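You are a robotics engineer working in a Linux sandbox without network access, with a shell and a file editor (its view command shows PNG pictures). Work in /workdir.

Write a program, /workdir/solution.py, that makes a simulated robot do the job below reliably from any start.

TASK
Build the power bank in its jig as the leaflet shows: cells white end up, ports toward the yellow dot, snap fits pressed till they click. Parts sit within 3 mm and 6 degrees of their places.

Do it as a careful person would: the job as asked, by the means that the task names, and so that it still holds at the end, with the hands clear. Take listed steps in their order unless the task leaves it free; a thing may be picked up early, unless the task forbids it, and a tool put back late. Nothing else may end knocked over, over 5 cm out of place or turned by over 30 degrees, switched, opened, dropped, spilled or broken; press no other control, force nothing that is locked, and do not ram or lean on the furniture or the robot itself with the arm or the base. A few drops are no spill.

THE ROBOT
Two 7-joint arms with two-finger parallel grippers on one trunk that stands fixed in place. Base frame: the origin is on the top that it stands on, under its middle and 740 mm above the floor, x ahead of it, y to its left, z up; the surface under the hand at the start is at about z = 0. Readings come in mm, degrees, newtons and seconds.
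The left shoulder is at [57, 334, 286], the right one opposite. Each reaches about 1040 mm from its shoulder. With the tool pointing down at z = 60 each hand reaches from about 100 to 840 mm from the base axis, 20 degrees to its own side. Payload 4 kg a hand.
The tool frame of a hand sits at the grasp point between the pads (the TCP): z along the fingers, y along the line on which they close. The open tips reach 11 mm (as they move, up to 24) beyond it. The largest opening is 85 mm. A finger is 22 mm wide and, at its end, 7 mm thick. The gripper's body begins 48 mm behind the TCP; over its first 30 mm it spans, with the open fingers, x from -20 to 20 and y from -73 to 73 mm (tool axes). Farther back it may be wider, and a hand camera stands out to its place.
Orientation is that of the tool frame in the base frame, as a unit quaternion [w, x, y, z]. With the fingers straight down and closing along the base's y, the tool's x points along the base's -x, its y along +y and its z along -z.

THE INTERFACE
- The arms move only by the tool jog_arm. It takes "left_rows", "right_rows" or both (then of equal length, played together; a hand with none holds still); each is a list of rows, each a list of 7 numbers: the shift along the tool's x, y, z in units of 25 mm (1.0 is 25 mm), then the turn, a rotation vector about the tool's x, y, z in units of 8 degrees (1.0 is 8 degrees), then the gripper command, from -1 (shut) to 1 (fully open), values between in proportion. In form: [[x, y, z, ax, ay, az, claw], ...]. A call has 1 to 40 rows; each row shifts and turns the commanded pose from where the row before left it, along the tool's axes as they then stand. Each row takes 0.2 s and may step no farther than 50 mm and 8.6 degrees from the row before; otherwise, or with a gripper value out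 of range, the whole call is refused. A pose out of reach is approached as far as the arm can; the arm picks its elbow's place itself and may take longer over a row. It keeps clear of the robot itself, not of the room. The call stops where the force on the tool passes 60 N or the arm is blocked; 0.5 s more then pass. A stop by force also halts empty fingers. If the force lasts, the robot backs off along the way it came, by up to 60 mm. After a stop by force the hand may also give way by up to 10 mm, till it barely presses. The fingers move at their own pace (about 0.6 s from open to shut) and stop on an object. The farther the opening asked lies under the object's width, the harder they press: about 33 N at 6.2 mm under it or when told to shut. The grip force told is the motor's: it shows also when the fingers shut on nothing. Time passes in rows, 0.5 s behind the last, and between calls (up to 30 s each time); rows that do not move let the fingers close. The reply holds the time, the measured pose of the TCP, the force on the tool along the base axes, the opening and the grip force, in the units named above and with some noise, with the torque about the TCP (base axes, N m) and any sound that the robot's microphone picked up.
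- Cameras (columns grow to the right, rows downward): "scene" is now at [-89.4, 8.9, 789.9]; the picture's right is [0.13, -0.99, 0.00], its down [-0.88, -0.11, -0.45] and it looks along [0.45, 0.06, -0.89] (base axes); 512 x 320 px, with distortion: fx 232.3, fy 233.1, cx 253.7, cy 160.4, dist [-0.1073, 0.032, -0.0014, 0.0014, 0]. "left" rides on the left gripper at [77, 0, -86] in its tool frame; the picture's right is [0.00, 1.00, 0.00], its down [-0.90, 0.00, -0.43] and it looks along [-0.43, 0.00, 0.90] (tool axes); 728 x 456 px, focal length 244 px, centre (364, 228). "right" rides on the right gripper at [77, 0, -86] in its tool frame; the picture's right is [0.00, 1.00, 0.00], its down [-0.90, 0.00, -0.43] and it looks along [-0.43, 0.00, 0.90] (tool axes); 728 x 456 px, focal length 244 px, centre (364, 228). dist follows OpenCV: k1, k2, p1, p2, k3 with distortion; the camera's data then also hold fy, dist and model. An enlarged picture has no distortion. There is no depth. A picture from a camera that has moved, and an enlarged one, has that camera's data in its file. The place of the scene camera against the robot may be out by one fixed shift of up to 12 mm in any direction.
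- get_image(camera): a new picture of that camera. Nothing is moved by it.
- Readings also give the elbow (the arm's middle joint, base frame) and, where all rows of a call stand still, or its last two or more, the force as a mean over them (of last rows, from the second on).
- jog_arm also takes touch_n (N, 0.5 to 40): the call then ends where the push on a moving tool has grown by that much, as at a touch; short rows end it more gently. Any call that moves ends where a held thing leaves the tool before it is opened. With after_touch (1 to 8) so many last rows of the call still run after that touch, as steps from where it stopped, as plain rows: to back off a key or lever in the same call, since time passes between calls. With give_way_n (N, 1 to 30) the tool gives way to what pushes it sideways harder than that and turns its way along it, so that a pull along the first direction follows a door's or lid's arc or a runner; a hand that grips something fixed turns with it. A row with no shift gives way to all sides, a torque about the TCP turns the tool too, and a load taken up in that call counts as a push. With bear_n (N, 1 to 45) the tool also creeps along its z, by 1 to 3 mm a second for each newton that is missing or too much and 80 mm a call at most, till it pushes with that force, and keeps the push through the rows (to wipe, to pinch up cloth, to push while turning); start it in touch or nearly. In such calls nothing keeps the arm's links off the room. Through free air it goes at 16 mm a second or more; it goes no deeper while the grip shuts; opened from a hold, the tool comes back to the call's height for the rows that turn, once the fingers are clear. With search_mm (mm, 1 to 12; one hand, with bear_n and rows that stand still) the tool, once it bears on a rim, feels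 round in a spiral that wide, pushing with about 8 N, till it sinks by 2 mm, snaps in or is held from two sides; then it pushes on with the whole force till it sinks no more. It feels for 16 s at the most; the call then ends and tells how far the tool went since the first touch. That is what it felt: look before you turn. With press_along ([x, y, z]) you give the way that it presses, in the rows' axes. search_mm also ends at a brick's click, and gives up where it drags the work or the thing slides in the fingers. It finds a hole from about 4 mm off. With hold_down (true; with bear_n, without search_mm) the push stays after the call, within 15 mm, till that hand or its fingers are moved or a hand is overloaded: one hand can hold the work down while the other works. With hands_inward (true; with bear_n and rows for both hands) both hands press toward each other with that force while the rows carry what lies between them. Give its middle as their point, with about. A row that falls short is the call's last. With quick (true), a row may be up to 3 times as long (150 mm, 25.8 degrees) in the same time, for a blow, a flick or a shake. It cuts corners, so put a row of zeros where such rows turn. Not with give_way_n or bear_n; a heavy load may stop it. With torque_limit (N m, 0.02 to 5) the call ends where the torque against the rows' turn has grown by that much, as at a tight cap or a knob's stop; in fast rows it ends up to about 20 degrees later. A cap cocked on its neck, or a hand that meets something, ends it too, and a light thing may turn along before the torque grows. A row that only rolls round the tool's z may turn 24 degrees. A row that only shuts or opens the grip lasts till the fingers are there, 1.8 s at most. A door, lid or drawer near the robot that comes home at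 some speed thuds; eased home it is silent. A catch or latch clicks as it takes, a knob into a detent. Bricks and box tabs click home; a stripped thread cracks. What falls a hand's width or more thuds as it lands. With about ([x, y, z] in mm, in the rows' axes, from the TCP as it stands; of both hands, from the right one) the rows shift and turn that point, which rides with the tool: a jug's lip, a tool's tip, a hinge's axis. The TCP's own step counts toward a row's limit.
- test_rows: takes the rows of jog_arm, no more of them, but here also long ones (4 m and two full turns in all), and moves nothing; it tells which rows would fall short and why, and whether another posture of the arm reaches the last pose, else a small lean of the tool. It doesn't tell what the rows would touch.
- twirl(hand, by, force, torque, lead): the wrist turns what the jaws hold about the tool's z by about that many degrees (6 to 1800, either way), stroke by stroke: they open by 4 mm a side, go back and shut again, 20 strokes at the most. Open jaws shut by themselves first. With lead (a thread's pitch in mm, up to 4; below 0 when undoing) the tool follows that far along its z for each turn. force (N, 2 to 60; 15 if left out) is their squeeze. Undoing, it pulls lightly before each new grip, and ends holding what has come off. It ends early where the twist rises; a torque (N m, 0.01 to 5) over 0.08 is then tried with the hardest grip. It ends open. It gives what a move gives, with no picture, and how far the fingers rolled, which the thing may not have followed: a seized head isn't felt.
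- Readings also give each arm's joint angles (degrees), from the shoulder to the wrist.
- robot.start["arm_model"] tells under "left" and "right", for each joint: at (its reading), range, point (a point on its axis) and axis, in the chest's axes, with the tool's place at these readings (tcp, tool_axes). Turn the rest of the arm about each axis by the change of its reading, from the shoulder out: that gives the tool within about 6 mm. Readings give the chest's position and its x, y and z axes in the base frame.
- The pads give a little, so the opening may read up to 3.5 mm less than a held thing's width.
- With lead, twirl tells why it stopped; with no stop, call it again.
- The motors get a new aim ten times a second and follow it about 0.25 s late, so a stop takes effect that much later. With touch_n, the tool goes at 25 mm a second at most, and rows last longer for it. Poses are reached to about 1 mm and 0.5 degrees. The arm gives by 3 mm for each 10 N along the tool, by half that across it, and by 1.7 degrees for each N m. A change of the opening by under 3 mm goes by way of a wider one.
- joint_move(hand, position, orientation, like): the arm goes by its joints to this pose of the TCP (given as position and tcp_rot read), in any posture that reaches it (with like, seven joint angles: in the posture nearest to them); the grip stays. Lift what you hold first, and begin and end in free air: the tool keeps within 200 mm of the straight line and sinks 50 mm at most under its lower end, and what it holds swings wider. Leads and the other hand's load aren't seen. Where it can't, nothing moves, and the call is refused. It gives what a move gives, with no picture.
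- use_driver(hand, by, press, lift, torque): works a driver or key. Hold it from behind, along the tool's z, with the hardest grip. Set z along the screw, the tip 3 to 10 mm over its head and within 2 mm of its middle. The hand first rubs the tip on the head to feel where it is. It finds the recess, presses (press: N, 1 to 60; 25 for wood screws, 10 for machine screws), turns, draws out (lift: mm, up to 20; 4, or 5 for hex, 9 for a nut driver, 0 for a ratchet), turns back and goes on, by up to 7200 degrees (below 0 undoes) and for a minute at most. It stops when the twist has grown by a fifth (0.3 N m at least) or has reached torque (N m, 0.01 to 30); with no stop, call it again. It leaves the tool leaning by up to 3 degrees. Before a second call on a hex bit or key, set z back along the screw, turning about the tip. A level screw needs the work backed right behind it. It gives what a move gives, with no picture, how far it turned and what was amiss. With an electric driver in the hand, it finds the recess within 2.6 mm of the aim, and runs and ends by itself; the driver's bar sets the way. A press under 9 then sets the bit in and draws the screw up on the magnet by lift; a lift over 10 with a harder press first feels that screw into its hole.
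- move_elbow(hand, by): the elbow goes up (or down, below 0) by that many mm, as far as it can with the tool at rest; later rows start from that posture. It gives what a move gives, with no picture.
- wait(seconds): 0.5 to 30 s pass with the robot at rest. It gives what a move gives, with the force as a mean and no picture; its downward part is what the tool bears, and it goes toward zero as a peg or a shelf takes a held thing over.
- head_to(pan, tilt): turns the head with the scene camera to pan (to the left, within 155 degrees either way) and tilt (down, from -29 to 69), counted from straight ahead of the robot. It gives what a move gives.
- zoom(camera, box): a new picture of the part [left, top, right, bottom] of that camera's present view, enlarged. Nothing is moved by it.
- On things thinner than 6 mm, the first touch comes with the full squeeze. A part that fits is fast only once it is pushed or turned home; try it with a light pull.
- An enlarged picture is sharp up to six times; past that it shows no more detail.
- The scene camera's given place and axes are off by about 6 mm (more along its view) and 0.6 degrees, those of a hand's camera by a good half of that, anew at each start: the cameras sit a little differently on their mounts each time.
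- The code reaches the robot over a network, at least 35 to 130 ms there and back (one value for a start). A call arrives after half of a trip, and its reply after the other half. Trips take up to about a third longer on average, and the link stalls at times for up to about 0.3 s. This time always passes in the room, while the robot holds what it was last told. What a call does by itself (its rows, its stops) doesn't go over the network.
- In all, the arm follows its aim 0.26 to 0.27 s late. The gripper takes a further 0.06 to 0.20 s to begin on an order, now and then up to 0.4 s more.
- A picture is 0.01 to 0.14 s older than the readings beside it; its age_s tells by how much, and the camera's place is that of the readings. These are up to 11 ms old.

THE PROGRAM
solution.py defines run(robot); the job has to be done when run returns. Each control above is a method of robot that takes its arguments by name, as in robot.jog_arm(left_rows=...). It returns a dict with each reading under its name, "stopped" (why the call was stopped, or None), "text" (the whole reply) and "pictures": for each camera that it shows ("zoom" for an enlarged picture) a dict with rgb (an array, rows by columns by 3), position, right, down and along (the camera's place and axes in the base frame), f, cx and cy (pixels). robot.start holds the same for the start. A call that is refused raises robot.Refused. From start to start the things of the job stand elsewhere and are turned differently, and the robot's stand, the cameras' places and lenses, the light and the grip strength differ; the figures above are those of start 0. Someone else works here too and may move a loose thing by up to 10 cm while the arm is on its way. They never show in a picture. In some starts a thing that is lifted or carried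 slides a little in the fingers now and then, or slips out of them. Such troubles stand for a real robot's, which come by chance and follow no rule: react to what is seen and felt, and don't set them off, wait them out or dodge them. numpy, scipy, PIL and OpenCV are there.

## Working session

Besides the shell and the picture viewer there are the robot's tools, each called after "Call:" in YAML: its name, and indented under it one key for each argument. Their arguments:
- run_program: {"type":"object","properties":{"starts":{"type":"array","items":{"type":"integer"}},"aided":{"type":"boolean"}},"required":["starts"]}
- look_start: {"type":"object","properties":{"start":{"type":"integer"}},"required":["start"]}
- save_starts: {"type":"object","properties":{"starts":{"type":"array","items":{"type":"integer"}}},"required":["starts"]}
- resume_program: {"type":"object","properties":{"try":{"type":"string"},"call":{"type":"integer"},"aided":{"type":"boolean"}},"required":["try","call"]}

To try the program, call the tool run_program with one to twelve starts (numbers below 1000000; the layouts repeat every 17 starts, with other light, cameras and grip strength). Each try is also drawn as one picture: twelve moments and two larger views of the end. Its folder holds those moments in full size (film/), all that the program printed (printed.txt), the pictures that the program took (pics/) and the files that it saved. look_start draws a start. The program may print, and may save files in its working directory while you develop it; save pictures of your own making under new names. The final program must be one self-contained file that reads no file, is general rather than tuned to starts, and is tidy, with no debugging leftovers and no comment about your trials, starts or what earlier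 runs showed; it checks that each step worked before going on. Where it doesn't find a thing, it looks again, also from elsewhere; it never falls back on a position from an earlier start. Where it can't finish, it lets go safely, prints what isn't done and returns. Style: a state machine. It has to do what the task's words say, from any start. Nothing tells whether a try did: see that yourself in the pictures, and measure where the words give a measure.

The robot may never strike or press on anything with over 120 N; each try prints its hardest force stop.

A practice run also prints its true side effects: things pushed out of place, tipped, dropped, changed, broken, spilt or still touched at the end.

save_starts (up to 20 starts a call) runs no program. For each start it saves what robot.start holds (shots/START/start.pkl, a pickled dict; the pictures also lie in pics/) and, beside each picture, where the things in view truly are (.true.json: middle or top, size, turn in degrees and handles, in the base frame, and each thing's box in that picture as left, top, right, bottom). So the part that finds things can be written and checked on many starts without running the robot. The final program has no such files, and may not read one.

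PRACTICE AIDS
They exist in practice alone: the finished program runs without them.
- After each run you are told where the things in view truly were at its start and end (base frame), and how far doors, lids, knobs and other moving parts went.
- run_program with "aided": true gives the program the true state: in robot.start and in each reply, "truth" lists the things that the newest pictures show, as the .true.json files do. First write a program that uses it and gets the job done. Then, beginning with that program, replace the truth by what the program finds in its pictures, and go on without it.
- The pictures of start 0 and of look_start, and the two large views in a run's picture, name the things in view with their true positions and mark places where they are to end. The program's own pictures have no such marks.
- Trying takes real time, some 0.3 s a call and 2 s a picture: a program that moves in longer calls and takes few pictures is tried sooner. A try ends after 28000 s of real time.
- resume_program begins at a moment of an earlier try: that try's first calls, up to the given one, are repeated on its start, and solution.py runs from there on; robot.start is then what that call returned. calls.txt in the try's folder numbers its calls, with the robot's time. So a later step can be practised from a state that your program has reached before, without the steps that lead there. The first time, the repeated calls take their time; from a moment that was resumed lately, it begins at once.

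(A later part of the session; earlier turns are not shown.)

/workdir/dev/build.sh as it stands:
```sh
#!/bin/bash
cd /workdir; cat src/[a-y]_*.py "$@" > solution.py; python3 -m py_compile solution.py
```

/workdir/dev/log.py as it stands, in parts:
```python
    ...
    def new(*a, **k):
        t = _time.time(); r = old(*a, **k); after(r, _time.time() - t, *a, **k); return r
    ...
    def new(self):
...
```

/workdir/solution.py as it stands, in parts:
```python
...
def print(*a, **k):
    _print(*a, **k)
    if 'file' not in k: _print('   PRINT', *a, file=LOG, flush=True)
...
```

```bash
cd /workdir; dev/build.sh; grep -B6 -A5 REFUSED runs/042_start181/log.txt | cut -c1-260 | tail -32; grep REFUSED runs/039_start156/log.txt | cut -c1-260; grep "real=" runs/042_start181/log.txt | tail -1; grep "real=" runs/042_start184/log.txt | tail -1; grep "real=" runs/040_start170/log.txt | tail -1; stat -c '%y %n' runs/04[12]_*/printed.txt | cut -c12-19,36-
```

```text
     #608 847.2 r jog_a n=5 {'touch_n': 5} [ 498.7 -535.1   25.1] w 28.1 F [-0.6  0.5  0.6]   
     #609 848.6 r jog_a n=2  [ 498.6 -535.1   25. ] w 15.9 F [ 0.1  0.  -0.4]   
     #610 849.8 r jog_a n=3 {'touch_n': 8} [ 497.5 -534.6   39.1] w 15.9 F [ 0.2  0.2 -0.5]   
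CARRY dust stopper@1 t=850 real=970 cpu=75
DETOUR dust stopper@1 t=850 real=970 cpu=75
     #611 852.7 r jog_a n=1  [ 498.1 -534.6   62.3] w 15.9 F [-0.1 -0.7 -0.2]   
     REFUSED joint_move right at [ 498.1 -534.6   62.3] [-60.0, 49.0, -8.0, 116.0, -79.0, 44.0, 158.0] {'position': [504.77, -492.72, 60.83], 'orientation': [0.3, -0.47, 0.81, 0.17], 'like': [-44.1, 48.58, 0.0, 99.62, -49.28, 55.35, -38.41]} joint_move was ref
   PRINT DETOUR: joint_move was refused: it found no way there; nothing moved
     #612 854.3 r jog_a n=5 {'touch_n': 8} [ 497.9 -534.8   82.9] w 15.9 F [-0.1  0.1 -0.3]   
CARRY dust stopper@1 t=854 real=975 cpu=77
DETOUR dust stopper@1 t=854 real=975 cpu=77
     #613 857.2 r jog_a n=1  [ 497.8 -534.9   82.9] w 15.9 F [ 0.4 -0.7 -0.4]   
     REFUSED joint_move right at [ 497.8 -534.9   82.9] [-60.0, 46.0, -8.0, 116.0, -77.0, 45.0, 154.0] {'position': [529.77, -492.72, 60.87], 'orientation': [0.3, -0.47, 0.81, 0.17], 'like': [-42.1, 49.95, 0.0, 95.7, -49.15, 56.19, -41.61]} joint_move was refu
   PRINT DETOUR: joint_move was refused: it found no way there; nothing moved
     #614 858.6 r jog_a n=4 {'touch_n': 8} [ 499.  -534.5  102.2] w 15.9 F [-0.3 -0.1  0. ]   
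CARRY dust stopper@1 t=859 real=980 cpu=79
DETOUR dust stopper@1 t=859 real=980 cpu=79
     #615 861.5 r jog_a n=1  [ 499.  -534.4  102.1] w 15.9 F [-0.4 -0.2 -1. ]   
     REFUSED joint_move right at [383.5   5.4  64.1] [11.0, 51.0, -7.0, 107.0, -60.0, 52.0, 150.0] {'position': [450.04, -67.39, 60.9], 'orientation': [-0.17, 0.81, -0.47, -0.3], 'like': [10.48, 49.8, 0.0, 96.11, -44.93, 59.07, -38.02]} joint_move was refused:
     REFUSED joint_move right at [383.2   5.9  82.9] [11.0, 48.0, -7.0, 107.0, -59.0, 54.0, 148.0] {'position': [450.04, -92.39, 60.93], 'orientation': [-0.17, 0.81, -0.47, -0.3], 'like': [7.63, 49.5, 0.0, 96.96, -43.46, 59.78, -36.25]} joint_move was refused:
WITHDRAW  t=909 real=1016 cpu=82
WITHDRAW  t=856 real=991 cpu=71
WITHDRAW  t=876 real=1094 cpu=85
19:22:39 runs/041_start173/printed.txt
19:22:54 runs/041_start174/printed.txt
19:18:21 runs/041_start175/printed.txt
19:20:31 runs/041_start176/printed.txt
19:21:10 runs/041_start177/printed.txt
19:27:53 runs/041_start178/printed.txt
19:19:55 runs/041_start179/printed.txt
19:27:16 runs/041_start180/printed.txt
19:24:25 runs/041_start181/printed.txt
19:22:51 runs/041_start182/printed.txt
19:24:57 runs/041_start183/printed.txt
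19:16:53 runs/041_start184/printed.txt
20:03:38 runs/042_start181/printed.txt
20:03:13 runs/042_start184/printed.txt
```

Call:
run_program:
  starts: [185,186,187,188,189,190,191,192,193,194,195,196]

```text
start 185: the program ran to its end; ended at 880 s after 636 calls; force stops 0; side effects: none; picture: runs/043_start185/film.png
truly, at the start (base frame, mm): purple cell middle [497.0, 408.0, 33.0], turned -154.0 degrees; purple cell middle [654.0, 289.0, 33.0], turned -150.0 degrees; purple cell middle [294.0, 211.0, 33.0], turned 24.0 degrees; purple cell middle [508.0, 244.0, 33.0], turned -51.0 degrees; purple cell middle [430.0, 107.0, 33.0], turned 176.0 degrees; purple cell middle [473.0, 89.0, 33.0], turned -106.0 degrees; red cell holder middle [317.0, 293.0, 9.0], turned -179.0 degrees; white bottom cap middle [98.0, 52.0, 7.0], turned 109.0 degrees; black cell holder middle [297.0, 75.0, 13.0], turned -60.0 degrees; charge board middle [447.0, -59.0, 17.0], turned -143.0 degrees; torch reflector middle [186.0, 24.0, 6.0], turned -179.0 degrees; teal sleeve middle [454.0, -313.0, 46.0], turned 146.0 degrees; white top cap middle [443.0, -70.0, 5.0], turned -89.0 degrees; orange button middle [559.0, -220.0, 5.0], turned -35.0 degrees; yellow torch lens middle [216.0, -65.0, 5.0], turned 176.0 degrees; dust stopper middle [416.0, -168.0, 7.0], turned -142.0 degrees
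truly, at the end (base frame, mm): purple cell middle [380.0, -1.0, 60.0], turned 116.0 degrees; purple cell middle [380.0, 81.0, 60.0], turned -172.0 degrees; purple cell middle [380.0, 40.0, 60.0], turned -21.0 degrees; purple cell middle [380.0, 19.0, 60.0], turned -96.0 degrees; purple cell middle [380.0, 60.0, 60.0], turned 131.0 degrees; purple cell middle [380.0, -21.0, 60.0], turned -38.0 degrees; red cell holder middle [380.0, 30.0, 92.0], turned 90.0 degrees; white bottom cap middle [380.0, 30.0, 19.0], turned 90.0 degrees; black cell holder middle [380.0, 30.0, 35.0], turned 90.0 degrees; charge board middle [380.0, 30.0, 104.0], turned -90.0 degrees; torch reflector middle [380.0, -10.0, 104.0], turned -178.0 degrees; teal sleeve middle [380.0, 30.0, 65.0], turned -90.0 degrees; white top cap middle [380.0, 30.0, 113.0], turned -90.0 degrees; orange button middle [380.0, 22.0, 118.0], turned -34.0 degrees; yellow torch lens middle [380.0, -10.0, 118.0], turned 175.0 degrees; dust stopper middle [380.0, 50.0, 119.0], turned -90.0 degrees
The power bank is built.

start 186: the program ran to its end; ended at 936 s after 658 calls; force stops 0; side effects: none; picture: runs/043_start186/film.png
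truly, at the start (base frame, mm): purple cell middle [402.0, 325.0, 33.0], turned -124.0 degrees; purple cell middle [511.0, 340.0, 33.0], turned 13.0 degrees; purple cell middle [274.0, 245.0, 33.0], turned 51.0 degrees; purple cell middle [460.0, 239.0, 37.0], turned 69.0 degrees; purple cell middle [322.0, 26.0, 33.0], turned -8.0 degrees; purple cell middle [428.0, -92.0, 33.0], turned 131.0 degrees; red cell holder middle [389.0, 210.0, 9.0], turned 70.0 degrees; white bottom cap middle [211.0, 336.0, 7.0], turned 174.0 degrees; black cell holder middle [134.0, 136.0, 13.0], turned -109.0 degrees; charge board middle [354.0, -401.0, 17.0], turned -168.0 degrees; torch reflector middle [457.0, 36.0, 6.0], turned -99.0 degrees; teal sleeve middle [400.0, -207.0, 46.0], turned -149.0 degrees; white top cap middle [375.0, -391.0, 5.0], turned -146.0 degrees; yellow torch lens middle [279.0, -284.0, 5.0], turned 76.0 degrees; dust stopper middle [276.0, 53.0, 7.0], turned 72.0 degrees; power bank leaflet middle [629.0, 45.0, 133.0], turned -89.0 degrees
truly, at the end (base frame, mm): purple cell middle [380.0, 40.0, 60.0], turned -11.0 degrees; purple cell middle [380.0, 20.0, 60.0], turned -54.0 degrees; purple cell middle [380.0, 61.0, 60.0], turned 2.0 degrees; purple cell middle [380.0, -1.0, 60.0], turned 22.0 degrees; purple cell middle [380.0, -21.0, 60.0], turned 177.0 degrees; red cell holder middle [380.0, 30.0, 92.0], turned 90.0 degrees; charge board middle [380.0, 30.0, 104.0], turned -90.0 degrees; torch reflector middle [380.0, -10.0, 104.0], turned -32.0 degrees; teal sleeve middle [380.0, 30.0, 65.0], turned -90.0 degrees; white top cap middle [380.0, 30.0, 113.0], turned -90.0 degrees; dust stopper middle [380.0, 72.0, 119.0], turned 90.0 degrees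; dust stopper middle [380.0, 50.0, 119.0], turned 90.0 degrees; board holder leaflet middle [429.0, 850.0, 133.0], turned -90.0 degrees; jaw block middle [190.0, 667.0, 9.0], turned -84.0 degrees
The power bank is built.

start 187: the program ran to its end; ended at 859 s after 607 calls; force stops 0; side effects: none; picture: runs/043_start187/film.png
truly, at the start (base frame, mm): purple cell middle [404.0, 247.0, 33.0], turned -111.0 degrees; purple cell middle [404.0, 328.0, 33.0], turned -48.0 degrees; purple cell middle [460.0, 272.0, 37.0], turned 16.0 degrees; purple cell middle [460.0, 239.0, 37.0], turned 69.0 degrees; purple cell middle [460.0, 206.0, 37.0], turned 122.0 degrees; purple cell middle [450.0, -8.0, 33.0], turned -141.0 degrees; red cell holder middle [523.0, 441.0, 9.0], turned -44.0 degrees; white bottom cap middle [138.0, 230.0, 7.0], turned -8.0 degrees; black cell holder middle [236.0, 77.0, 13.0], turned 146.0 degrees; charge board middle [175.0, -253.0, 7.0], turned -16.0 degrees; torch reflector middle [441.0, 110.0, 6.0], turned 176.0 degrees; teal sleeve middle [461.0, -252.0, 46.0], turned -103.0 degrees; white top cap middle [184.0, -63.0, 5.0], turned -120.0 degrees; orange button middle [309.0, -360.0, 5.0], turned 168.0 degrees; yellow torch lens middle [387.0, -353.0, 5.0], turned 113.0 degrees; dust stopper middle [383.0, -251.0, 7.0], turned -73.0 degrees
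truly, at the end (base frame, mm): purple cell middle [380.0, -1.0, 60.0], turned -179.0 degrees; purple cell middle [380.0, 20.0, 60.0], turned -115.0 degrees; purple cell middle [380.0, 61.0, 60.0], turned 16.0 degrees; purple cell middle [380.0, 81.0, 60.0], turned 1.0 degrees; purple cell middle [380.0, 40.0, 60.0], turned 100.0 degrees; purple cell middle [380.0, -21.0, 60.0], turned -164.0 degrees; red cell holder middle [380.0, 30.0, 92.0], turned -90.0 degrees; white bottom cap middle [380.0, 30.0, 19.0], turned -90.0 degrees; black cell holder middle [380.0, 30.0, 35.0], turned 90.0 degrees; charge board middle [380.0, 30.0, 104.0], turned -90.0 degrees; torch reflector middle [380.0, -10.0, 104.0], turned 86.0 degrees; teal sleeve middle [380.0, 30.0, 65.0], turned -90.0 degrees; white top cap middle [380.0, 30.0, 115.0], turned -90.0 degrees; orange button middle [380.0, 22.0, 120.0], turned -121.0 degrees; yellow torch lens middle [380.0, -10.0, 120.0], turned 180.0 degrees; dust stopper middle [380.0, 50.0, 121.0], turned -90.0 degrees
The fingers did not shut on the button.
The power bank is built.

start 188: the program ran to its end; ended at 944 s after 676 calls; force stops 0; side effects: none; picture: runs/043_start188/film.png
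truly, at the start (base frame, mm): purple cell middle [253.0, 265.0, 33.0], turned -141.0 degrees; purple cell middle [552.0, 283.0, 33.0], turned -66.0 degrees; purple cell middle [460.0, 272.0, 37.0], turned 16.0 degrees; purple cell middle [308.0, 126.0, 33.0], turned 11.0 degrees; purple cell middle [460.0, 206.0, 37.0], turned 122.0 degrees; purple cell middle [434.0, 23.0, 33.0], turned -67.0 degrees; red cell holder middle [342.0, 217.0, 9.0], turned 85.0 degrees; white bottom cap middle [149.0, 133.0, 7.0], turned -28.0 degrees; black cell holder middle [421.0, 401.0, 13.0], turned 13.0 degrees; charge board middle [225.0, 21.0, 7.0], turned -15.0 degrees; torch reflector middle [275.0, -46.0, 6.0], turned -59.0 degrees; teal sleeve middle [498.0, -255.0, 46.0], turned 169.0 degrees; white top cap middle [185.0, -113.0, 5.0], turned 20.0 degrees; orange button middle [187.0, -54.0, 5.0], turned -87.0 degrees; yellow torch lens middle [365.0, -375.0, 5.0], turned 25.0 degrees; dust stopper middle [329.0, 9.0, 7.0], turned 44.0 degrees
truly, at the end (base frame, mm): purple cell middle [380.0, 61.0, 60.0], turned -66.0 degrees; purple cell middle [380.0, -1.0, 60.0], turned -29.0 degrees; purple cell middle [380.0, 20.0, 60.0], turned 77.0 degrees; purple cell middle [380.0, -21.0, 60.0], turned -112.0 degrees; red cell holder middle [380.0, 30.0, 92.0], turned 90.0 degrees; white bottom cap middle [380.0, 30.0, 19.0], turned -90.0 degrees; black cell holder middle [380.0, 30.0, 35.0], turned -90.0 degrees; charge board middle [380.0, 30.0, 104.0], turned -90.0 degrees; teal sleeve middle [380.0, 30.0, 65.0], turned -90.0 degrees; white top cap middle [380.0, 30.0, 113.0], turned -90.0 degrees; dust stopper middle [380.0, 50.0, 119.0], turned 90.0 degrees; dust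 stopper middle [380.0, 72.0, 119.0], turned -90.0 degrees; board holder leaflet middle [429.0, 850.0, 133.0], turned -90.0 degrees; jaw block middle [190.0, 667.0, 9.0], turned -84.0 degrees
The power bank is built.

start 189: the program ran to its end; ended at 1131 s after 767 calls; force stops 0; side effects: none; picture: runs/043_start189/film.png
truly, at the start (base frame, mm): purple cell middle [479.0, 370.0, 33.0], turned -18.0 degrees; purple cell middle [153.0, 346.0, 33.0], turned 128.0 degrees; purple cell middle [505.0, 331.0, 33.0], turned -26.0 degrees; purple cell middle [410.0, 289.0, 37.0], turned 69.0 degrees; purple cell middle [277.0, 250.0, 33.0], turned 50.0 degrees; purple cell middle [270.0, 47.0, 33.0], turned 61.0 degrees; red cell holder middle [236.0, 424.0, 9.0], turned -26.0 degrees; white bottom cap middle [149.0, 228.0, 7.0], turned 153.0 degrees; black cell holder middle [221.0, 112.0, 13.0], turned 17.0 degrees; charge board middle [316.0, -179.0, 7.0], turned -106.0 degrees; teal sleeve middle [398.0, -128.0, 46.0], turned -111.0 degrees; white top cap middle [332.0, -305.0, 5.0], turned 134.0 degrees; yellow torch lens middle [451.0, -35.0, 5.0], turned 47.0 degrees; dust stopper middle [382.0, 13.0, 5.0], turned -100.0 degrees; power bank leaflet middle [584.0, 80.0, 133.0], turned -90.0 degrees
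truly, at the end (base frame, mm): purple cell middle [330.0, 50.0, 60.0], turned -83.0 degrees; purple cell middle [330.0, 70.0, 60.0], turned -26.0 degrees; purple cell middle [330.0, 90.0, 60.0], turned 1.0 degrees; white bottom cap middle [330.0, 80.0, 19.0], turned 90.0 degrees; charge board middle [330.0, 80.0, 104.0], turned -90.0 degrees; teal sleeve middle [330.0, 80.0, 65.0], turned -90.0 degrees; white top cap middle [330.0, 80.0, 113.0], turned -90.0 degrees; yellow torch lens middle [330.0, 40.0, 118.0], turned 92.0 degrees; dust stopper middle [330.0, 122.0, 119.0], turned 90.0 degrees; dust stopper middle [330.0, 100.0, 119.0], turned 90.0 degrees; board holder leaflet middle [379.0, 900.0, 133.0], turned -90.0 degrees; jaw block middle [140.0, 717.0, 9.0], turned -84.0 degrees
CARRY: stopped (left hand): the held thing left the tool; the commanded pose is now the measured one
The power bank is built.

start 190: the program ran to its end; ended at 861 s after 606 calls; force stops 0; side effects: none; picture: runs/043_start190/film.png
truly, at the start (base frame, mm): purple cell middle [578.0, 460.0, 33.0], turned 108.0 degrees; purple cell middle [460.0, 404.0, 37.0], turned -37.0 degrees; purple cell middle [460.0, 372.0, 37.0], turned 16.0 degrees; purple cell middle [460.0, 339.0, 37.0], turned 69.0 degrees; purple cell middle [109.0, 162.0, 33.0], turned -82.0 degrees; purple cell middle [315.0, 180.0, 33.0], turned 83.0 degrees; red cell holder middle [296.0, 444.0, 9.0], turned 118.0 degrees; white bottom cap middle [173.0, 220.0, 7.0], turned -80.0 degrees; black cell holder middle [474.0, 144.0, 13.0], turned 129.0 degrees; charge board middle [195.0, -55.0, 13.0], turned -164.0 degrees; torch reflector middle [462.0, 59.0, 6.0], turned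 6.0 degrees; teal sleeve middle [196.0, 62.0, 46.0], turned -135.0 degrees; white top cap middle [339.0, -227.0, 5.0], turned 92.0 degrees; orange button middle [285.0, 144.0, 5.0], turned 165.0 degrees; yellow torch lens middle [405.0, -109.0, 5.0], turned -124.0 degrees; dust stopper middle [456.0, -2.0, 7.0], turned -83.0 degrees
truly, at the end (base frame, mm): purple cell middle [380.0, 79.0, 60.0], turned 18.0 degrees; purple cell middle [380.0, 99.0, 60.0], turned -37.0 degrees; purple cell middle [380.0, 119.0, 60.0], turned 16.0 degrees; purple cell middle [380.0, 140.0, 60.0], turned 2.0 degrees; purple cell middle [380.0, 160.0, 60.0], turned 38.0 degrees; red cell holder middle [380.0, 130.0, 92.0], turned 90.0 degrees; white bottom cap middle [380.0, 130.0, 19.0], turned -90.0 degrees; black cell holder middle [380.0, 130.0, 35.0], turned 90.0 degrees; charge board middle [380.0, 130.0, 104.0], turned -90.0 degrees; torch reflector middle [380.0, 90.0, 104.0], turned -38.0 degrees; teal sleeve middle [380.0, 130.0, 65.0], turned -90.0 degrees; white top cap middle [380.0, 130.0, 115.0], turned -90.0 degrees; orange button middle [380.0, 122.0, 120.0], turned 165.0 degrees; yellow torch lens middle [381.0, 90.0, 120.0], turned -79.0 degrees; dust stopper middle [380.0, 172.0, 121.0], turned -90.0 degrees; dust stopper middle [380.0, 150.0, 121.0], turned -90.0 degrees
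DETOUR: joint_move was refused: it found no way there; nothing moved
DETOUR: joint_move was refused: it found no way there; nothing moved
The power bank is built.

start 191: the program ran to its end; ended at 989 s after 713 calls; force stops 0; side effects: none; picture: runs/043_start191/film.png
truly, at the start (base frame, mm): purple cell middle [529.0, 258.0, 33.0], turned -72.0 degrees; purple cell middle [519.0, 208.0, 33.0], turned -162.0 degrees; purple cell middle [396.0, 224.0, 33.0], turned -108.0 degrees; purple cell middle [339.0, 166.0, 33.0], turned -123.0 degrees; purple cell middle [416.0, 183.0, 33.0], turned -130.0 degrees; purple cell middle [433.0, -106.0, 33.0], turned -159.0 degrees; red cell holder middle [293.0, 46.0, 9.0], turned 177.0 degrees; white bottom cap middle [243.0, -46.0, 7.0], turned -24.0 degrees; black cell holder middle [407.0, 338.0, 13.0], turned -148.0 degrees; charge board middle [356.0, -272.0, 15.0], turned 143.0 degrees; torch reflector middle [422.0, -396.0, 6.0], turned 77.0 degrees; teal sleeve middle [462.0, -206.0, 46.0], turned -76.0 degrees; white top cap middle [366.0, -401.0, 5.0], turned -92.0 degrees; orange button middle [418.0, -357.0, 5.0], turned 115.0 degrees; yellow torch lens middle [266.0, -204.0, 5.0], turned -145.0 degrees; dust stopper middle [561.0, -310.0, 7.0], turned -73.0 degrees
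truly, at the end (base frame, mm): purple cell middle [380.0, -101.0, 60.0], turned -140.0 degrees; purple cell middle [380.0, -122.0, 60.0], turned 175.0 degrees; purple cell middle [380.0, -60.0, 60.0], turned -153.0 degrees; purple cell middle [380.0, -40.0, 60.0], turned -168.0 degrees; purple cell middle [380.0, -81.0, 60.0], turned -144.0 degrees; purple cell middle [380.0, -19.0, 60.0], turned 134.0 degrees; red cell holder middle [380.0, -70.0, 92.0], turned 90.0 degrees; white bottom cap middle [380.0, -70.0, 19.0], turned -90.0 degrees; black cell holder middle [380.0, -70.0, 35.0], turned 90.0 degrees; charge board middle [380.0, -70.0, 104.0], turned -90.0 degrees; torch reflector middle [380.0, -110.0, 104.0], turned 122.0 degrees; teal sleeve middle [380.0, -70.0, 65.0], turned -90.0 degrees; white top cap middle [380.0, -70.0, 113.0], turned -90.0 degrees; orange button middle [380.0, -78.0, 118.0], turned -177.0 degrees; yellow torch lens middle [380.0, -110.0, 118.0], turned -165.0 degrees; dust stopper middle [380.0, -50.0, 119.0], turned -90.0 degrees
The fingers did not shut on the torch lens.
INSERT: the dust stopper stops 3.2 mm short of its seat
INSERT: the dust stopper stops 3.0 mm short of its seat
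INSERT: the dust stopper stops 3.1 mm short of its seat
The power bank is built.

start 192: the program ran to its end; ended at 984 s after 682 calls; force stops 0; side effects: none; picture: runs/043_start192/film.png
truly, at the start (base frame, mm): purple cell middle [352.0, 363.0, 33.0], turned 35.0 degrees; purple cell middle [526.0, 332.0, 33.0], turned 125.0 degrees; purple cell middle [402.0, 310.0, 33.0], turned -12.0 degrees; purple cell middle [460.0, 239.0, 37.0], turned 69.0 degrees; purple cell middle [400.0, 207.0, 33.0], turned 174.0 degrees; purple cell middle [273.0, 17.0, 33.0], turned -14.0 degrees; red cell holder middle [211.0, 100.0, 9.0], turned -79.0 degrees; white bottom cap middle [139.0, 240.0, 7.0], turned -164.0 degrees; black cell holder middle [350.0, 170.0, 13.0], turned -180.0 degrees; charge board middle [108.0, 52.0, 7.0], turned 79.0 degrees; torch reflector middle [317.0, -187.0, 6.0], turned -176.0 degrees; teal sleeve middle [431.0, -163.0, 46.0], turned 18.0 degrees; white top cap middle [356.0, -329.0, 5.0], turned -169.0 degrees; yellow torch lens middle [450.0, -12.0, 5.0], turned 141.0 degrees; dust stopper middle [494.0, 40.0, 7.0], turned 178.0 degrees; power bank leaflet middle [634.0, 30.0, 133.0], turned -90.0 degrees
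truly, at the end (base frame, mm): purple cell middle [380.0, 81.0, 60.0], turned -32.0 degrees; purple cell middle [380.0, -21.0, 60.0], turned 57.0 degrees; purple cell middle [380.0, 20.0, 60.0], turned -80.0 degrees; purple cell middle [380.0, 60.0, 60.0], turned 1.0 degrees; purple cell middle [380.0, 40.0, 60.0], turned 129.0 degrees; white bottom cap middle [380.0, 30.0, 19.0], turned 90.0 degrees; black cell holder middle [380.0, 30.0, 35.0], turned 90.0 degrees; charge board middle [380.0, 30.0, 104.0], turned -90.0 degrees; teal sleeve middle [380.0, 30.0, 65.0], turned 90.0 degrees; white top cap middle [380.0, 30.0, 115.0], turned -90.0 degrees; yellow torch lens middle [380.0, -10.0, 120.0], turned -84.0 degrees; dust stopper middle [380.0, 50.0, 121.0], turned 90.0 degrees; dust stopper middle [380.0, 72.0, 121.0], turned -90.0 degrees; board holder leaflet middle [429.0, 850.0, 133.0], turned -90.0 degrees; jaw block middle [190.0, 667.0, 9.0], turned -84.0 degrees
The fingers did not shut on the dust stopper.
The power bank is built.

start 193: the program ran to its end; ended at 1183 s after 730 calls; force stops 0; side effects: none; picture: runs/043_start193/film.png
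truly, at the start (base frame, mm): purple cell middle [612.0, 265.0, 33.0], turned -42.0 degrees; purple cell middle [368.0, 117.0, 33.0], turned 15.0 degrees; purple cell middle [544.0, 188.0, 33.0], turned 27.0 degrees; purple cell middle [232.0, 61.0, 33.0], turned 152.0 degrees; purple cell middle [279.0, 33.0, 33.0], turned 158.0 degrees; purple cell middle [377.0, -244.0, 33.0], turned -51.0 degrees; red cell holder middle [232.0, 158.0, 9.0], turned -165.0 degrees; white bottom cap middle [177.0, -21.0, 7.0], turned 0.0 degrees; black cell holder middle [493.0, -54.0, 13.0], turned -101.0 degrees; charge board middle [382.0, -432.0, 7.0], turned -90.0 degrees; teal sleeve middle [487.0, -327.0, 46.0], turned 83.0 degrees; white top cap middle [332.0, -427.0, 5.0], turned 103.0 degrees; orange button middle [315.0, 18.0, 5.0], turned 54.0 degrees; yellow torch lens middle [506.0, -224.0, 5.0], turned -113.0 degrees; dust stopper middle [337.0, -162.0, 7.0], turned -163.0 degrees; dust stopper middle [429.0, -437.0, 7.0], turned 81.0 degrees
truly, at the end (base frame, mm): purple cell middle [380.0, -19.0, 60.0], turned -110.0 degrees; purple cell middle [380.0, -60.0, 60.0], turned 38.0 degrees; purple cell middle [380.0, -40.0, 60.0], turned 4.0 degrees; purple cell middle [380.0, -100.0, 60.0], turned 152.0 degrees; purple cell middle [380.0, -121.0, 60.0], turned 135.0 degrees; purple cell middle [380.0, -80.0, 60.0], turned -6.0 degrees; red cell holder middle [380.0, -70.0, 92.0], turned -90.0 degrees; white bottom cap middle [380.0, -70.0, 19.0], turned 90.0 degrees; black cell holder middle [380.0, -70.0, 35.0], turned -90.0 degrees; charge board middle [516.0, -143.0, 7.0], turned -100.0 degrees; teal sleeve middle [487.0, -327.0, 46.0], turned 83.0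 degrees; white top cap middle [332.0, -427.0, 5.0], turned 103.0 degrees; yellow torch lens middle [506.0, -224.0, 5.0], turned -113.0 degrees; dust stopper middle [530.0, -179.0, 5.0], turned -90.0 degrees; dust stopper middle [429.0, -437.0, 7.0], turned 81.0 degrees; board holder leaflet middle [429.0, 750.0, 133.0], turned -90.0 degrees
CARRY: stopped (right hand): the held thing left the tool; the commanded pose is now the measured one
Not built in: charge board, torch reflector, sleeve, top cap, torch lens, button, dust stopper, dust stopper.

start 194: the program ran to its end; ended at 878 s after 619 calls; force stops 0; side effects: none; picture: runs/043_start194/film.png
truly, at the start (base frame, mm): purple cell middle [435.0, 290.0, 33.0], turned 176.0 degrees; purple cell middle [298.0, 242.0, 33.0], turned 72.0 degrees; purple cell middle [383.0, 136.0, 33.0], turned -162.0 degrees; purple cell middle [460.0, 139.0, 37.0], turned 69.0 degrees; purple cell middle [295.0, 125.0, 33.0], turned -133.0 degrees; purple cell middle [432.0, -29.0, 33.0], turned 95.0 degrees; red cell holder middle [247.0, -16.0, 9.0], turned -22.0 degrees; white bottom cap middle [155.0, 163.0, 7.0], turned -61.0 degrees; black cell holder middle [222.0, -113.0, 13.0], turned -13.0 degrees; charge board middle [240.0, -292.0, 10.0], turned 1.0 degrees; teal sleeve middle [460.0, -173.0, 46.0], turned -96.0 degrees; white top cap middle [466.0, -340.0, 5.0], turned -153.0 degrees; orange button middle [382.0, -191.0, 5.0], turned 81.0 degrees; yellow torch lens middle [315.0, -380.0, 5.0], turned -177.0 degrees; dust stopper middle [203.0, -164.0, 7.0], turned -70.0 degrees; dust stopper middle [368.0, -248.0, 7.0], turned -93.0 degrees
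truly, at the end (base frame, mm): purple cell middle [380.0, -81.0, 60.0], turned 108.0 degrees; purple cell middle [380.0, -19.0, 60.0], turned 27.0 degrees; purple cell middle [380.0, -101.0, 60.0], turned 154.0 degrees; purple cell middle [380.0, -60.0, 60.0], turned 24.0 degrees; purple cell middle [380.0, -40.0, 60.0], turned -156.0 degrees; purple cell middle [380.0, -121.0, 60.0], turned 72.0 degrees; red cell holder middle [380.0, -70.0, 92.0], turned -90.0 degrees; white bottom cap middle [380.0, -70.0, 19.0], turned -90.0 degrees; black cell holder middle [380.0, -70.0, 35.0], turned -90.0 degrees; charge board middle [380.0, -70.0, 104.0], turned -90.0 degrees; teal sleeve middle [380.0, -70.0, 65.0], turned -90.0 degrees; white top cap middle [380.0, -70.0, 113.0], turned -90.0 degrees; orange button middle [380.0, -78.0, 118.0], turned 126.0 degrees; yellow torch lens middle [380.0, -110.0, 118.0], turned -86.0 degrees; dust stopper middle [380.0, -50.0, 119.0], turned -90.0 degrees; dust stopper middle [380.0, -28.0, 119.0], turned -90.0 degrees
The power bank is built.

start 195: the program ran to its end; ended at 947 s after 675 calls; force stops 0; side effects: none; picture: runs/043_start195/film.png
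truly, at the start (base frame, mm): purple cell middle [297.0, 327.0, 33.0], turned -171.0 degrees; purple cell middle [390.0, 246.0, 33.0], turned -102.0 degrees; purple cell middle [207.0, 217.0, 33.0], turned -171.0 degrees; purple cell middle [390.0, 147.0, 33.0], turned -159.0 degrees; purple cell middle [460.0, 156.0, 37.0], turned 122.0 degrees; purple cell middle [262.0, 82.0, 33.0], turned 27.0 degrees; red cell holder middle [558.0, 346.0, 9.0], turned -33.0 degrees; white bottom cap middle [299.0, 191.0, 7.0], turned 78.0 degrees; black cell holder middle [125.0, -37.0, 13.0], turned 63.0 degrees; charge board middle [172.0, -253.0, 7.0], turned -130.0 degrees; torch reflector middle [327.0, 86.0, 6.0], turned 171.0 degrees; teal sleeve middle [447.0, -80.0, 46.0], turned -102.0 degrees; white top cap middle [528.0, -359.0, 5.0], turned 153.0 degrees; orange button middle [419.0, -225.0, 5.0], turned -54.0 degrees; yellow torch lens middle [422.0, 25.0, 5.0], turned 36.0 degrees; dust stopper middle [300.0, -346.0, 7.0], turned 74.0 degrees
truly, at the end (base frame, mm): purple cell middle [380.0, 10.0, 60.0], turned -82.0 degrees; purple cell middle [380.0, -51.0, 60.0], turned -147.0 degrees; purple cell middle [380.0, -31.0, 60.0], turned 178.0 degrees; purple cell middle [380.0, -10.0, 60.0], turned 77.0 degrees; purple cell middle [380.0, -71.0, 60.0], turned 27.0 degrees; red cell holder middle [380.0, -20.0, 92.0], turned -90.0 degrees; white bottom cap middle [380.0, -20.0, 19.0], turned 90.0 degrees; charge board middle [380.0, -20.0, 104.0], turned -90.0 degrees; torch reflector middle [380.0, -60.0, 104.0], turned 104.0 degrees; teal sleeve middle [380.0, -20.0, 65.0], turned -90.0 degrees; white top cap middle [380.0, -20.0, 113.0], turned -90.0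 degrees; orange button middle [380.0, -28.0, 118.0], turned -10.0 degrees; yellow torch lens middle [380.0, -60.0, 118.0], turned 125.0 degrees; dust stopper middle [380.0, 0.0, 119.0], turned 90.0 degrees; dust stopper middle [380.0, 22.0, 119.0], turned -90.0 degrees; board holder leaflet middle [429.0, 800.0, 133.0], turned -90.0 degrees
The power bank is built.

start 196: the program ran to its end; ended at 1208 s after 829 calls; force stops 0; side effects: none; picture: runs/043_start196/film.png
truly, at the start (base frame, mm): purple cell middle [520.0, 515.0, 33.0], turned 120.0 degrees; purple cell middle [401.0, 495.0, 33.0], turned -109.0 degrees; purple cell middle [323.0, 362.0, 33.0], turned 62.0 degrees; purple cell middle [460.0, 439.0, 37.0], turned 69.0 degrees; purple cell middle [320.0, 276.0, 33.0], turned -1.0 degrees; purple cell middle [311.0, 203.0, 33.0], turned 140.0 degrees; red cell holder middle [294.0, 602.0, 9.0], turned 134.0 degrees; white bottom cap middle [251.0, 373.0, 7.0], turned -109.0 degrees; black cell holder middle [456.0, 223.0, 13.0], turned -70.0 degrees; charge board middle [288.0, -178.0, 7.0], turned 80.0 degrees; torch reflector middle [333.0, -47.0, 6.0], turned -100.0 degrees; teal sleeve middle [430.0, 79.0, 46.0], turned -11.0 degrees; white top cap middle [169.0, 165.0, 5.0], turned -113.0 degrees; yellow torch lens middle [276.0, -89.0, 5.0], turned -136.0 degrees; dust stopper middle [461.0, 24.0, 7.0], turned -137.0 degrees; dust stopper middle [252.0, 199.0, 7.0], turned 26.0 degrees
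truly, at the end (base frame, mm): purple cell middle [380.0, 179.0, 60.0], turned 30.0 degrees; purple cell middle [380.0, 199.0, 60.0], turned 162.0 degrees; purple cell middle [380.0, 261.0, 60.0], turned -5.0 degrees; purple cell middle [380.0, 220.0, 60.0], turned -21.0 degrees; purple cell middle [380.0, 281.0, 60.0], turned -65.0 degrees; purple cell middle [380.0, 240.0, 60.0], turned 95.0 degrees; red cell holder middle [380.0, 230.0, 92.0], turned 90.0 degrees; white bottom cap middle [380.0, 230.0, 19.0], turned -90.0 degrees; black cell holder middle [380.0, 230.0, 35.0], turned -90.0 degrees; charge board middle [380.0, 230.0, 104.0], turned -90.0 degrees; teal sleeve middle [380.0, 230.0, 65.0], turned -90.0 degrees; white top cap middle [380.0, 230.0, 113.0], turned -90.0 degrees; orange button middle [380.0, 222.0, 118.0], turned 83.0 degrees; yellow torch lens middle [380.0, 190.0, 118.0], turned -98.0 degrees; dust stopper middle [380.0, 250.0, 119.0], turned 90.0 degrees; dust stopper middle [380.0, 272.0, 119.0], turned 90.0 degrees
CARRY: stopped (left hand): the held thing left the tool; the commanded pose is now the measured one
CARRY: stopped (left hand): the held thing left the tool; the commanded pose is now the measured one
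CARRY: stopped in row 1 (left hand): the held thing left the tool; the commanded pose is now the measured one
DETOUR: stopped (left hand): the held thing left the tool; the commanded pose is now the measured one
The power bank is built.
```

```bash
cd /workdir; cmp solution.py runs/043_start196/solution.py && echo same; grep -c "development only" solution.py; ls runs/043_start188/film; python3 - <<'EOF'
import cv2,glob,numpy as np
ims=[]
for s in range(185,197):
    f=sorted(glob.glob(f'runs/043_start{s}/pics/*_zoom.png'),key=lambda f:int(f.split('/')[-1].split('_')[0]))
    if s==193:
        print([x.split('/')[-1][:3] for x in f]); g=[cv2.resize(cv2.imread(x),(364,228)) for x in f[45:65]]
        for i,x in zip(g,f[45:65]): cv2.putText(i,x.split('/')[-1][:3],(4,18),0,.6,(0,255,255),2)
        cv2.imwrite('/tmp/f193.png',np.vstack([np.hstack(g[i:i+4]) for i in range(0,20,4)]))
    im=cv2.imread(sorted(glob.glob(f'runs/043_start{s}/film/*'))[-1]); print(s,im.shape,end='; ')
EOF
```

```text
same
0
00_0s.png
01_49s.png
02_79s.png
03_133s.png
04_187s.png
05_237s.png
06_330s.png
07_407s.png
08_560s.png
09_767s.png
10_851s.png
11_944s.png
185 (400, 640, 3); 186 (400, 640, 3); 187 (400, 640, 3); 188 (400, 640, 3); 189 (400, 640, 3); 190 (400, 640, 3); 191 (400, 640, 3); 192 (400, 640, 3); ['004', '009', '012', '016', '020', '024', '028', '033', '036', '040', '044', '048', '060', '063', '085', '089', '103', '124', '128', '142', '156', '159', '170', '181', '187', '190', '201', '212', '217', '220', '233', '243', '249', '252', '263', '272', '284', '287', '302', '310', '321', '324', '340', '349', '359', '363', '378', '397', '400', '416', '421', '425', '432', '435', '441', '446', '452', '456', '461', '468', '471', '477', '482', '488', '493', '499', '502', '512', '517', '521', '527',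 '536', '539', '545', '552', '559', '563', '570', '575', '579', '583', '590', '593', '606', '611', '616', '621', '627', '630', '637', '642', '648', '653', '661', '666', '672', '675', '681', '687', '692', '697', '704', '709', '714', '719', '725', '728', '734', '740', '746', '749', '755', '761', '766', '771', '778', '783']
193 (400, 640, 3); 194 (400, 640, 3); 195 (400, 640, 3); 196 (400, 640, 3); 
```

View /tmp/f193.png

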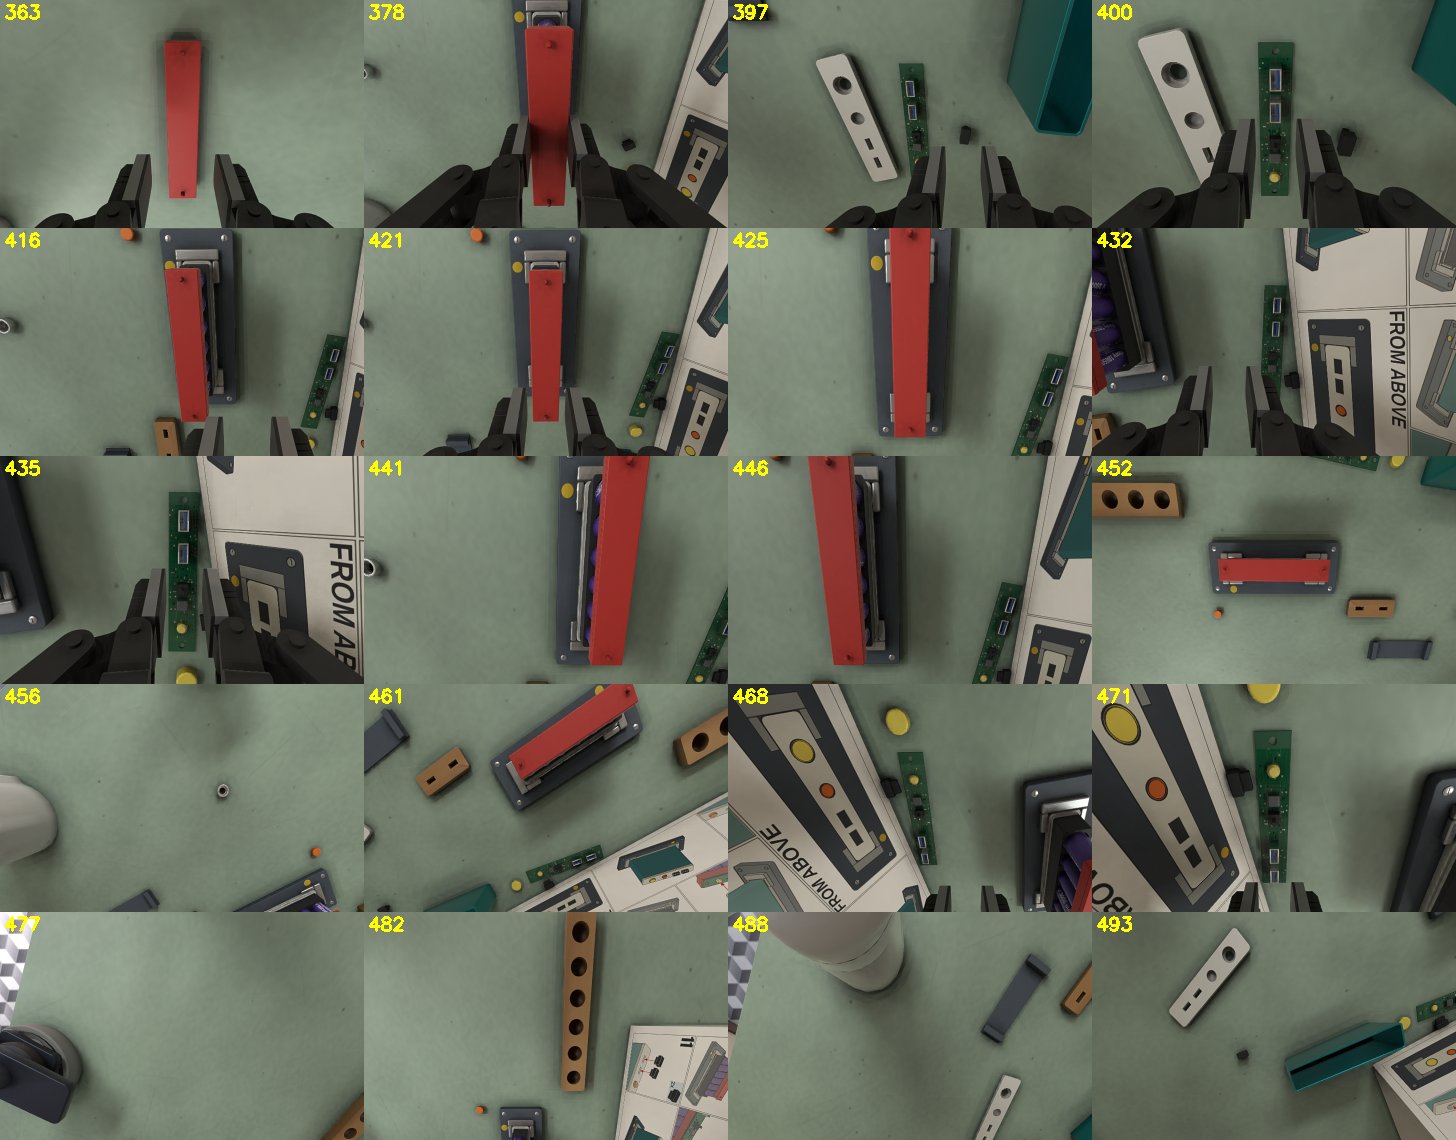

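View /workdir/runs/043_start188/film.png

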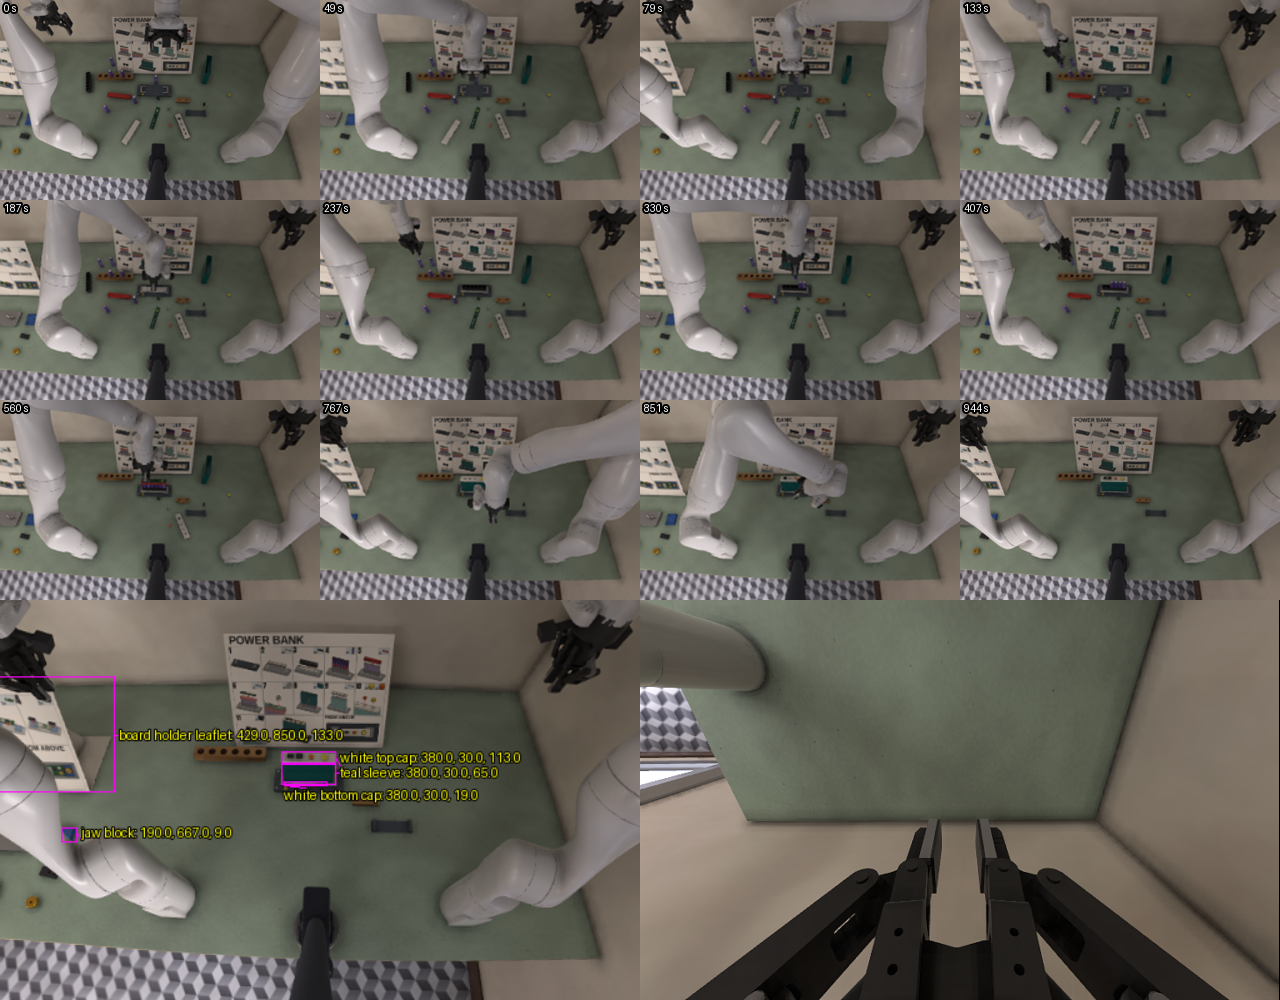

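```bash
cd /workdir && cmp solution.py runs/043_start196/solution.py && echo identical && python3 -m py_compile solution.py && wc -l solution.py && for n in 185 186 187 188 189 190 191 192 193 194 195 196; do echo "== $n"; ls runs/043_start$n | tr '\n' ' '; echo; tail -n 6 runs/043_start$n/printed.txt; done; ls runs/043_start188/film; python3 -c "
from PIL import Image
import glob
f=sorted(glob.glob('runs/043_start188/film/*'))
for x in f: print(x, Image.open(x).size)
"
```

```text
identical
2516 solution.py
== 185
calls.txt film film.png pics printed.txt solution.py 
The power bank is built.
== 186
calls.txt film film.png pics printed.txt solution.py 
The power bank is built.
== 187
calls.txt film film.png pics printed.txt solution.py 
The fingers did not shut on the button.
The power bank is built.
== 188
calls.txt film film.png pics printed.txt solution.py 
The power bank is built.
== 189
calls.txt film film.png pics printed.txt solution.py 
CARRY: stopped (left hand): the held thing left the tool; the commanded pose is now the measured one
The power bank is built.
== 190
calls.txt film film.png pics printed.txt solution.py 
DETOUR: joint_move was refused: it found no way there; nothing moved
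DETOUR: joint_move was refused: it found no way there; nothing moved
The power bank is built.
== 191
calls.txt film film.png pics printed.txt solution.py 
The fingers did not shut on the torch lens.
INSERT: the dust stopper stops 3.2 mm short of its seat
INSERT: the dust stopper stops 3.0 mm short of its seat
INSERT: the dust stopper stops 3.1 mm short of its seat
The power bank is built.
== 192
calls.txt film film.png pics printed.txt solution.py 
The fingers did not shut on the dust stopper.
The power bank is built.
== 193
calls.txt film film.png pics printed.txt solution.py 
CARRY: stopped (right hand): the held thing left the tool; the commanded pose is now the measured one
Not built in: charge board, torch reflector, sleeve, top cap, torch lens, button, dust stopper, dust stopper.
== 194
calls.txt film film.png pics printed.txt solution.py 
The power bank is built.
== 195
calls.txt film film.png pics printed.txt solution.py 
The power bank is built.
== 196
calls.txt film film.png pics printed.txt solution.py 
CARRY: stopped (left hand): the held thing left the tool; the commanded pose is now the measured one
CARRY: stopped (left hand): the held thing left the tool; the commanded pose is now the measured one
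CARRY: stopped in row 1 (left hand): the held thing left the tool; the commanded pose is now the measured one
DETOUR: stopped (left hand): the held thing left the tool; the commanded pose is now the measured one
The power bank is built.
00_0s.png
01_49s.png
02_79s.png
03_133s.png
04_187s.png
05_237s.png
06_330s.png
07_407s.png
08_560s.png
09_767s.png
10_851s.png
11_944s.png
runs/043_start188/film/00_0s.png (640, 400)
runs/043_start188/film/01_49s.png (640, 400)
runs/043_start188/film/02_79s.png (640, 400)
runs/043_start188/film/03_133s.png (640, 400)
runs/043_start188/film/04_187s.png (640, 400)
runs/043_start188/film/05_237s.png (640, 400)
runs/043_start188/film/06_330s.png (640, 400)
runs/043_start188/film/07_407s.png (640, 400)
runs/043_start188/film/08_560s.png (640, 400)
runs/043_start188/film/09_767s.png (640, 400)
runs/043_start188/film/10_851s.png (640, 400)
runs/043_start188/film/11_944s.png (640, 400)
```

```bash
cd /workdir && python3 -c "
from PIL import Image, ImageDraw
import glob
ns=list(range(185,197))
for k in range(2):
    M=Image.new('RGB',(3*640,2*600))
    for i,n in enumerate(ns[6*k:6*k+6]):
        f=sorted(glob.glob(f'runs/043_start{n}/film/11_*'))[0]
        im=Image.open(f).convert('RGB').crop((107,0,533,400)).resize((640,600),Image.LANCZOS)
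        d=ImageDraw.Draw(im); d.rectangle((0,0,40,16),fill='black'); d.text((4,2),str(n),fill='white')
        M.paste(im,((i%3)*640,(i//3)*600))
    M.save(f'/tmp/ends043_{k}.png')
"
```

```text
(no output)
```

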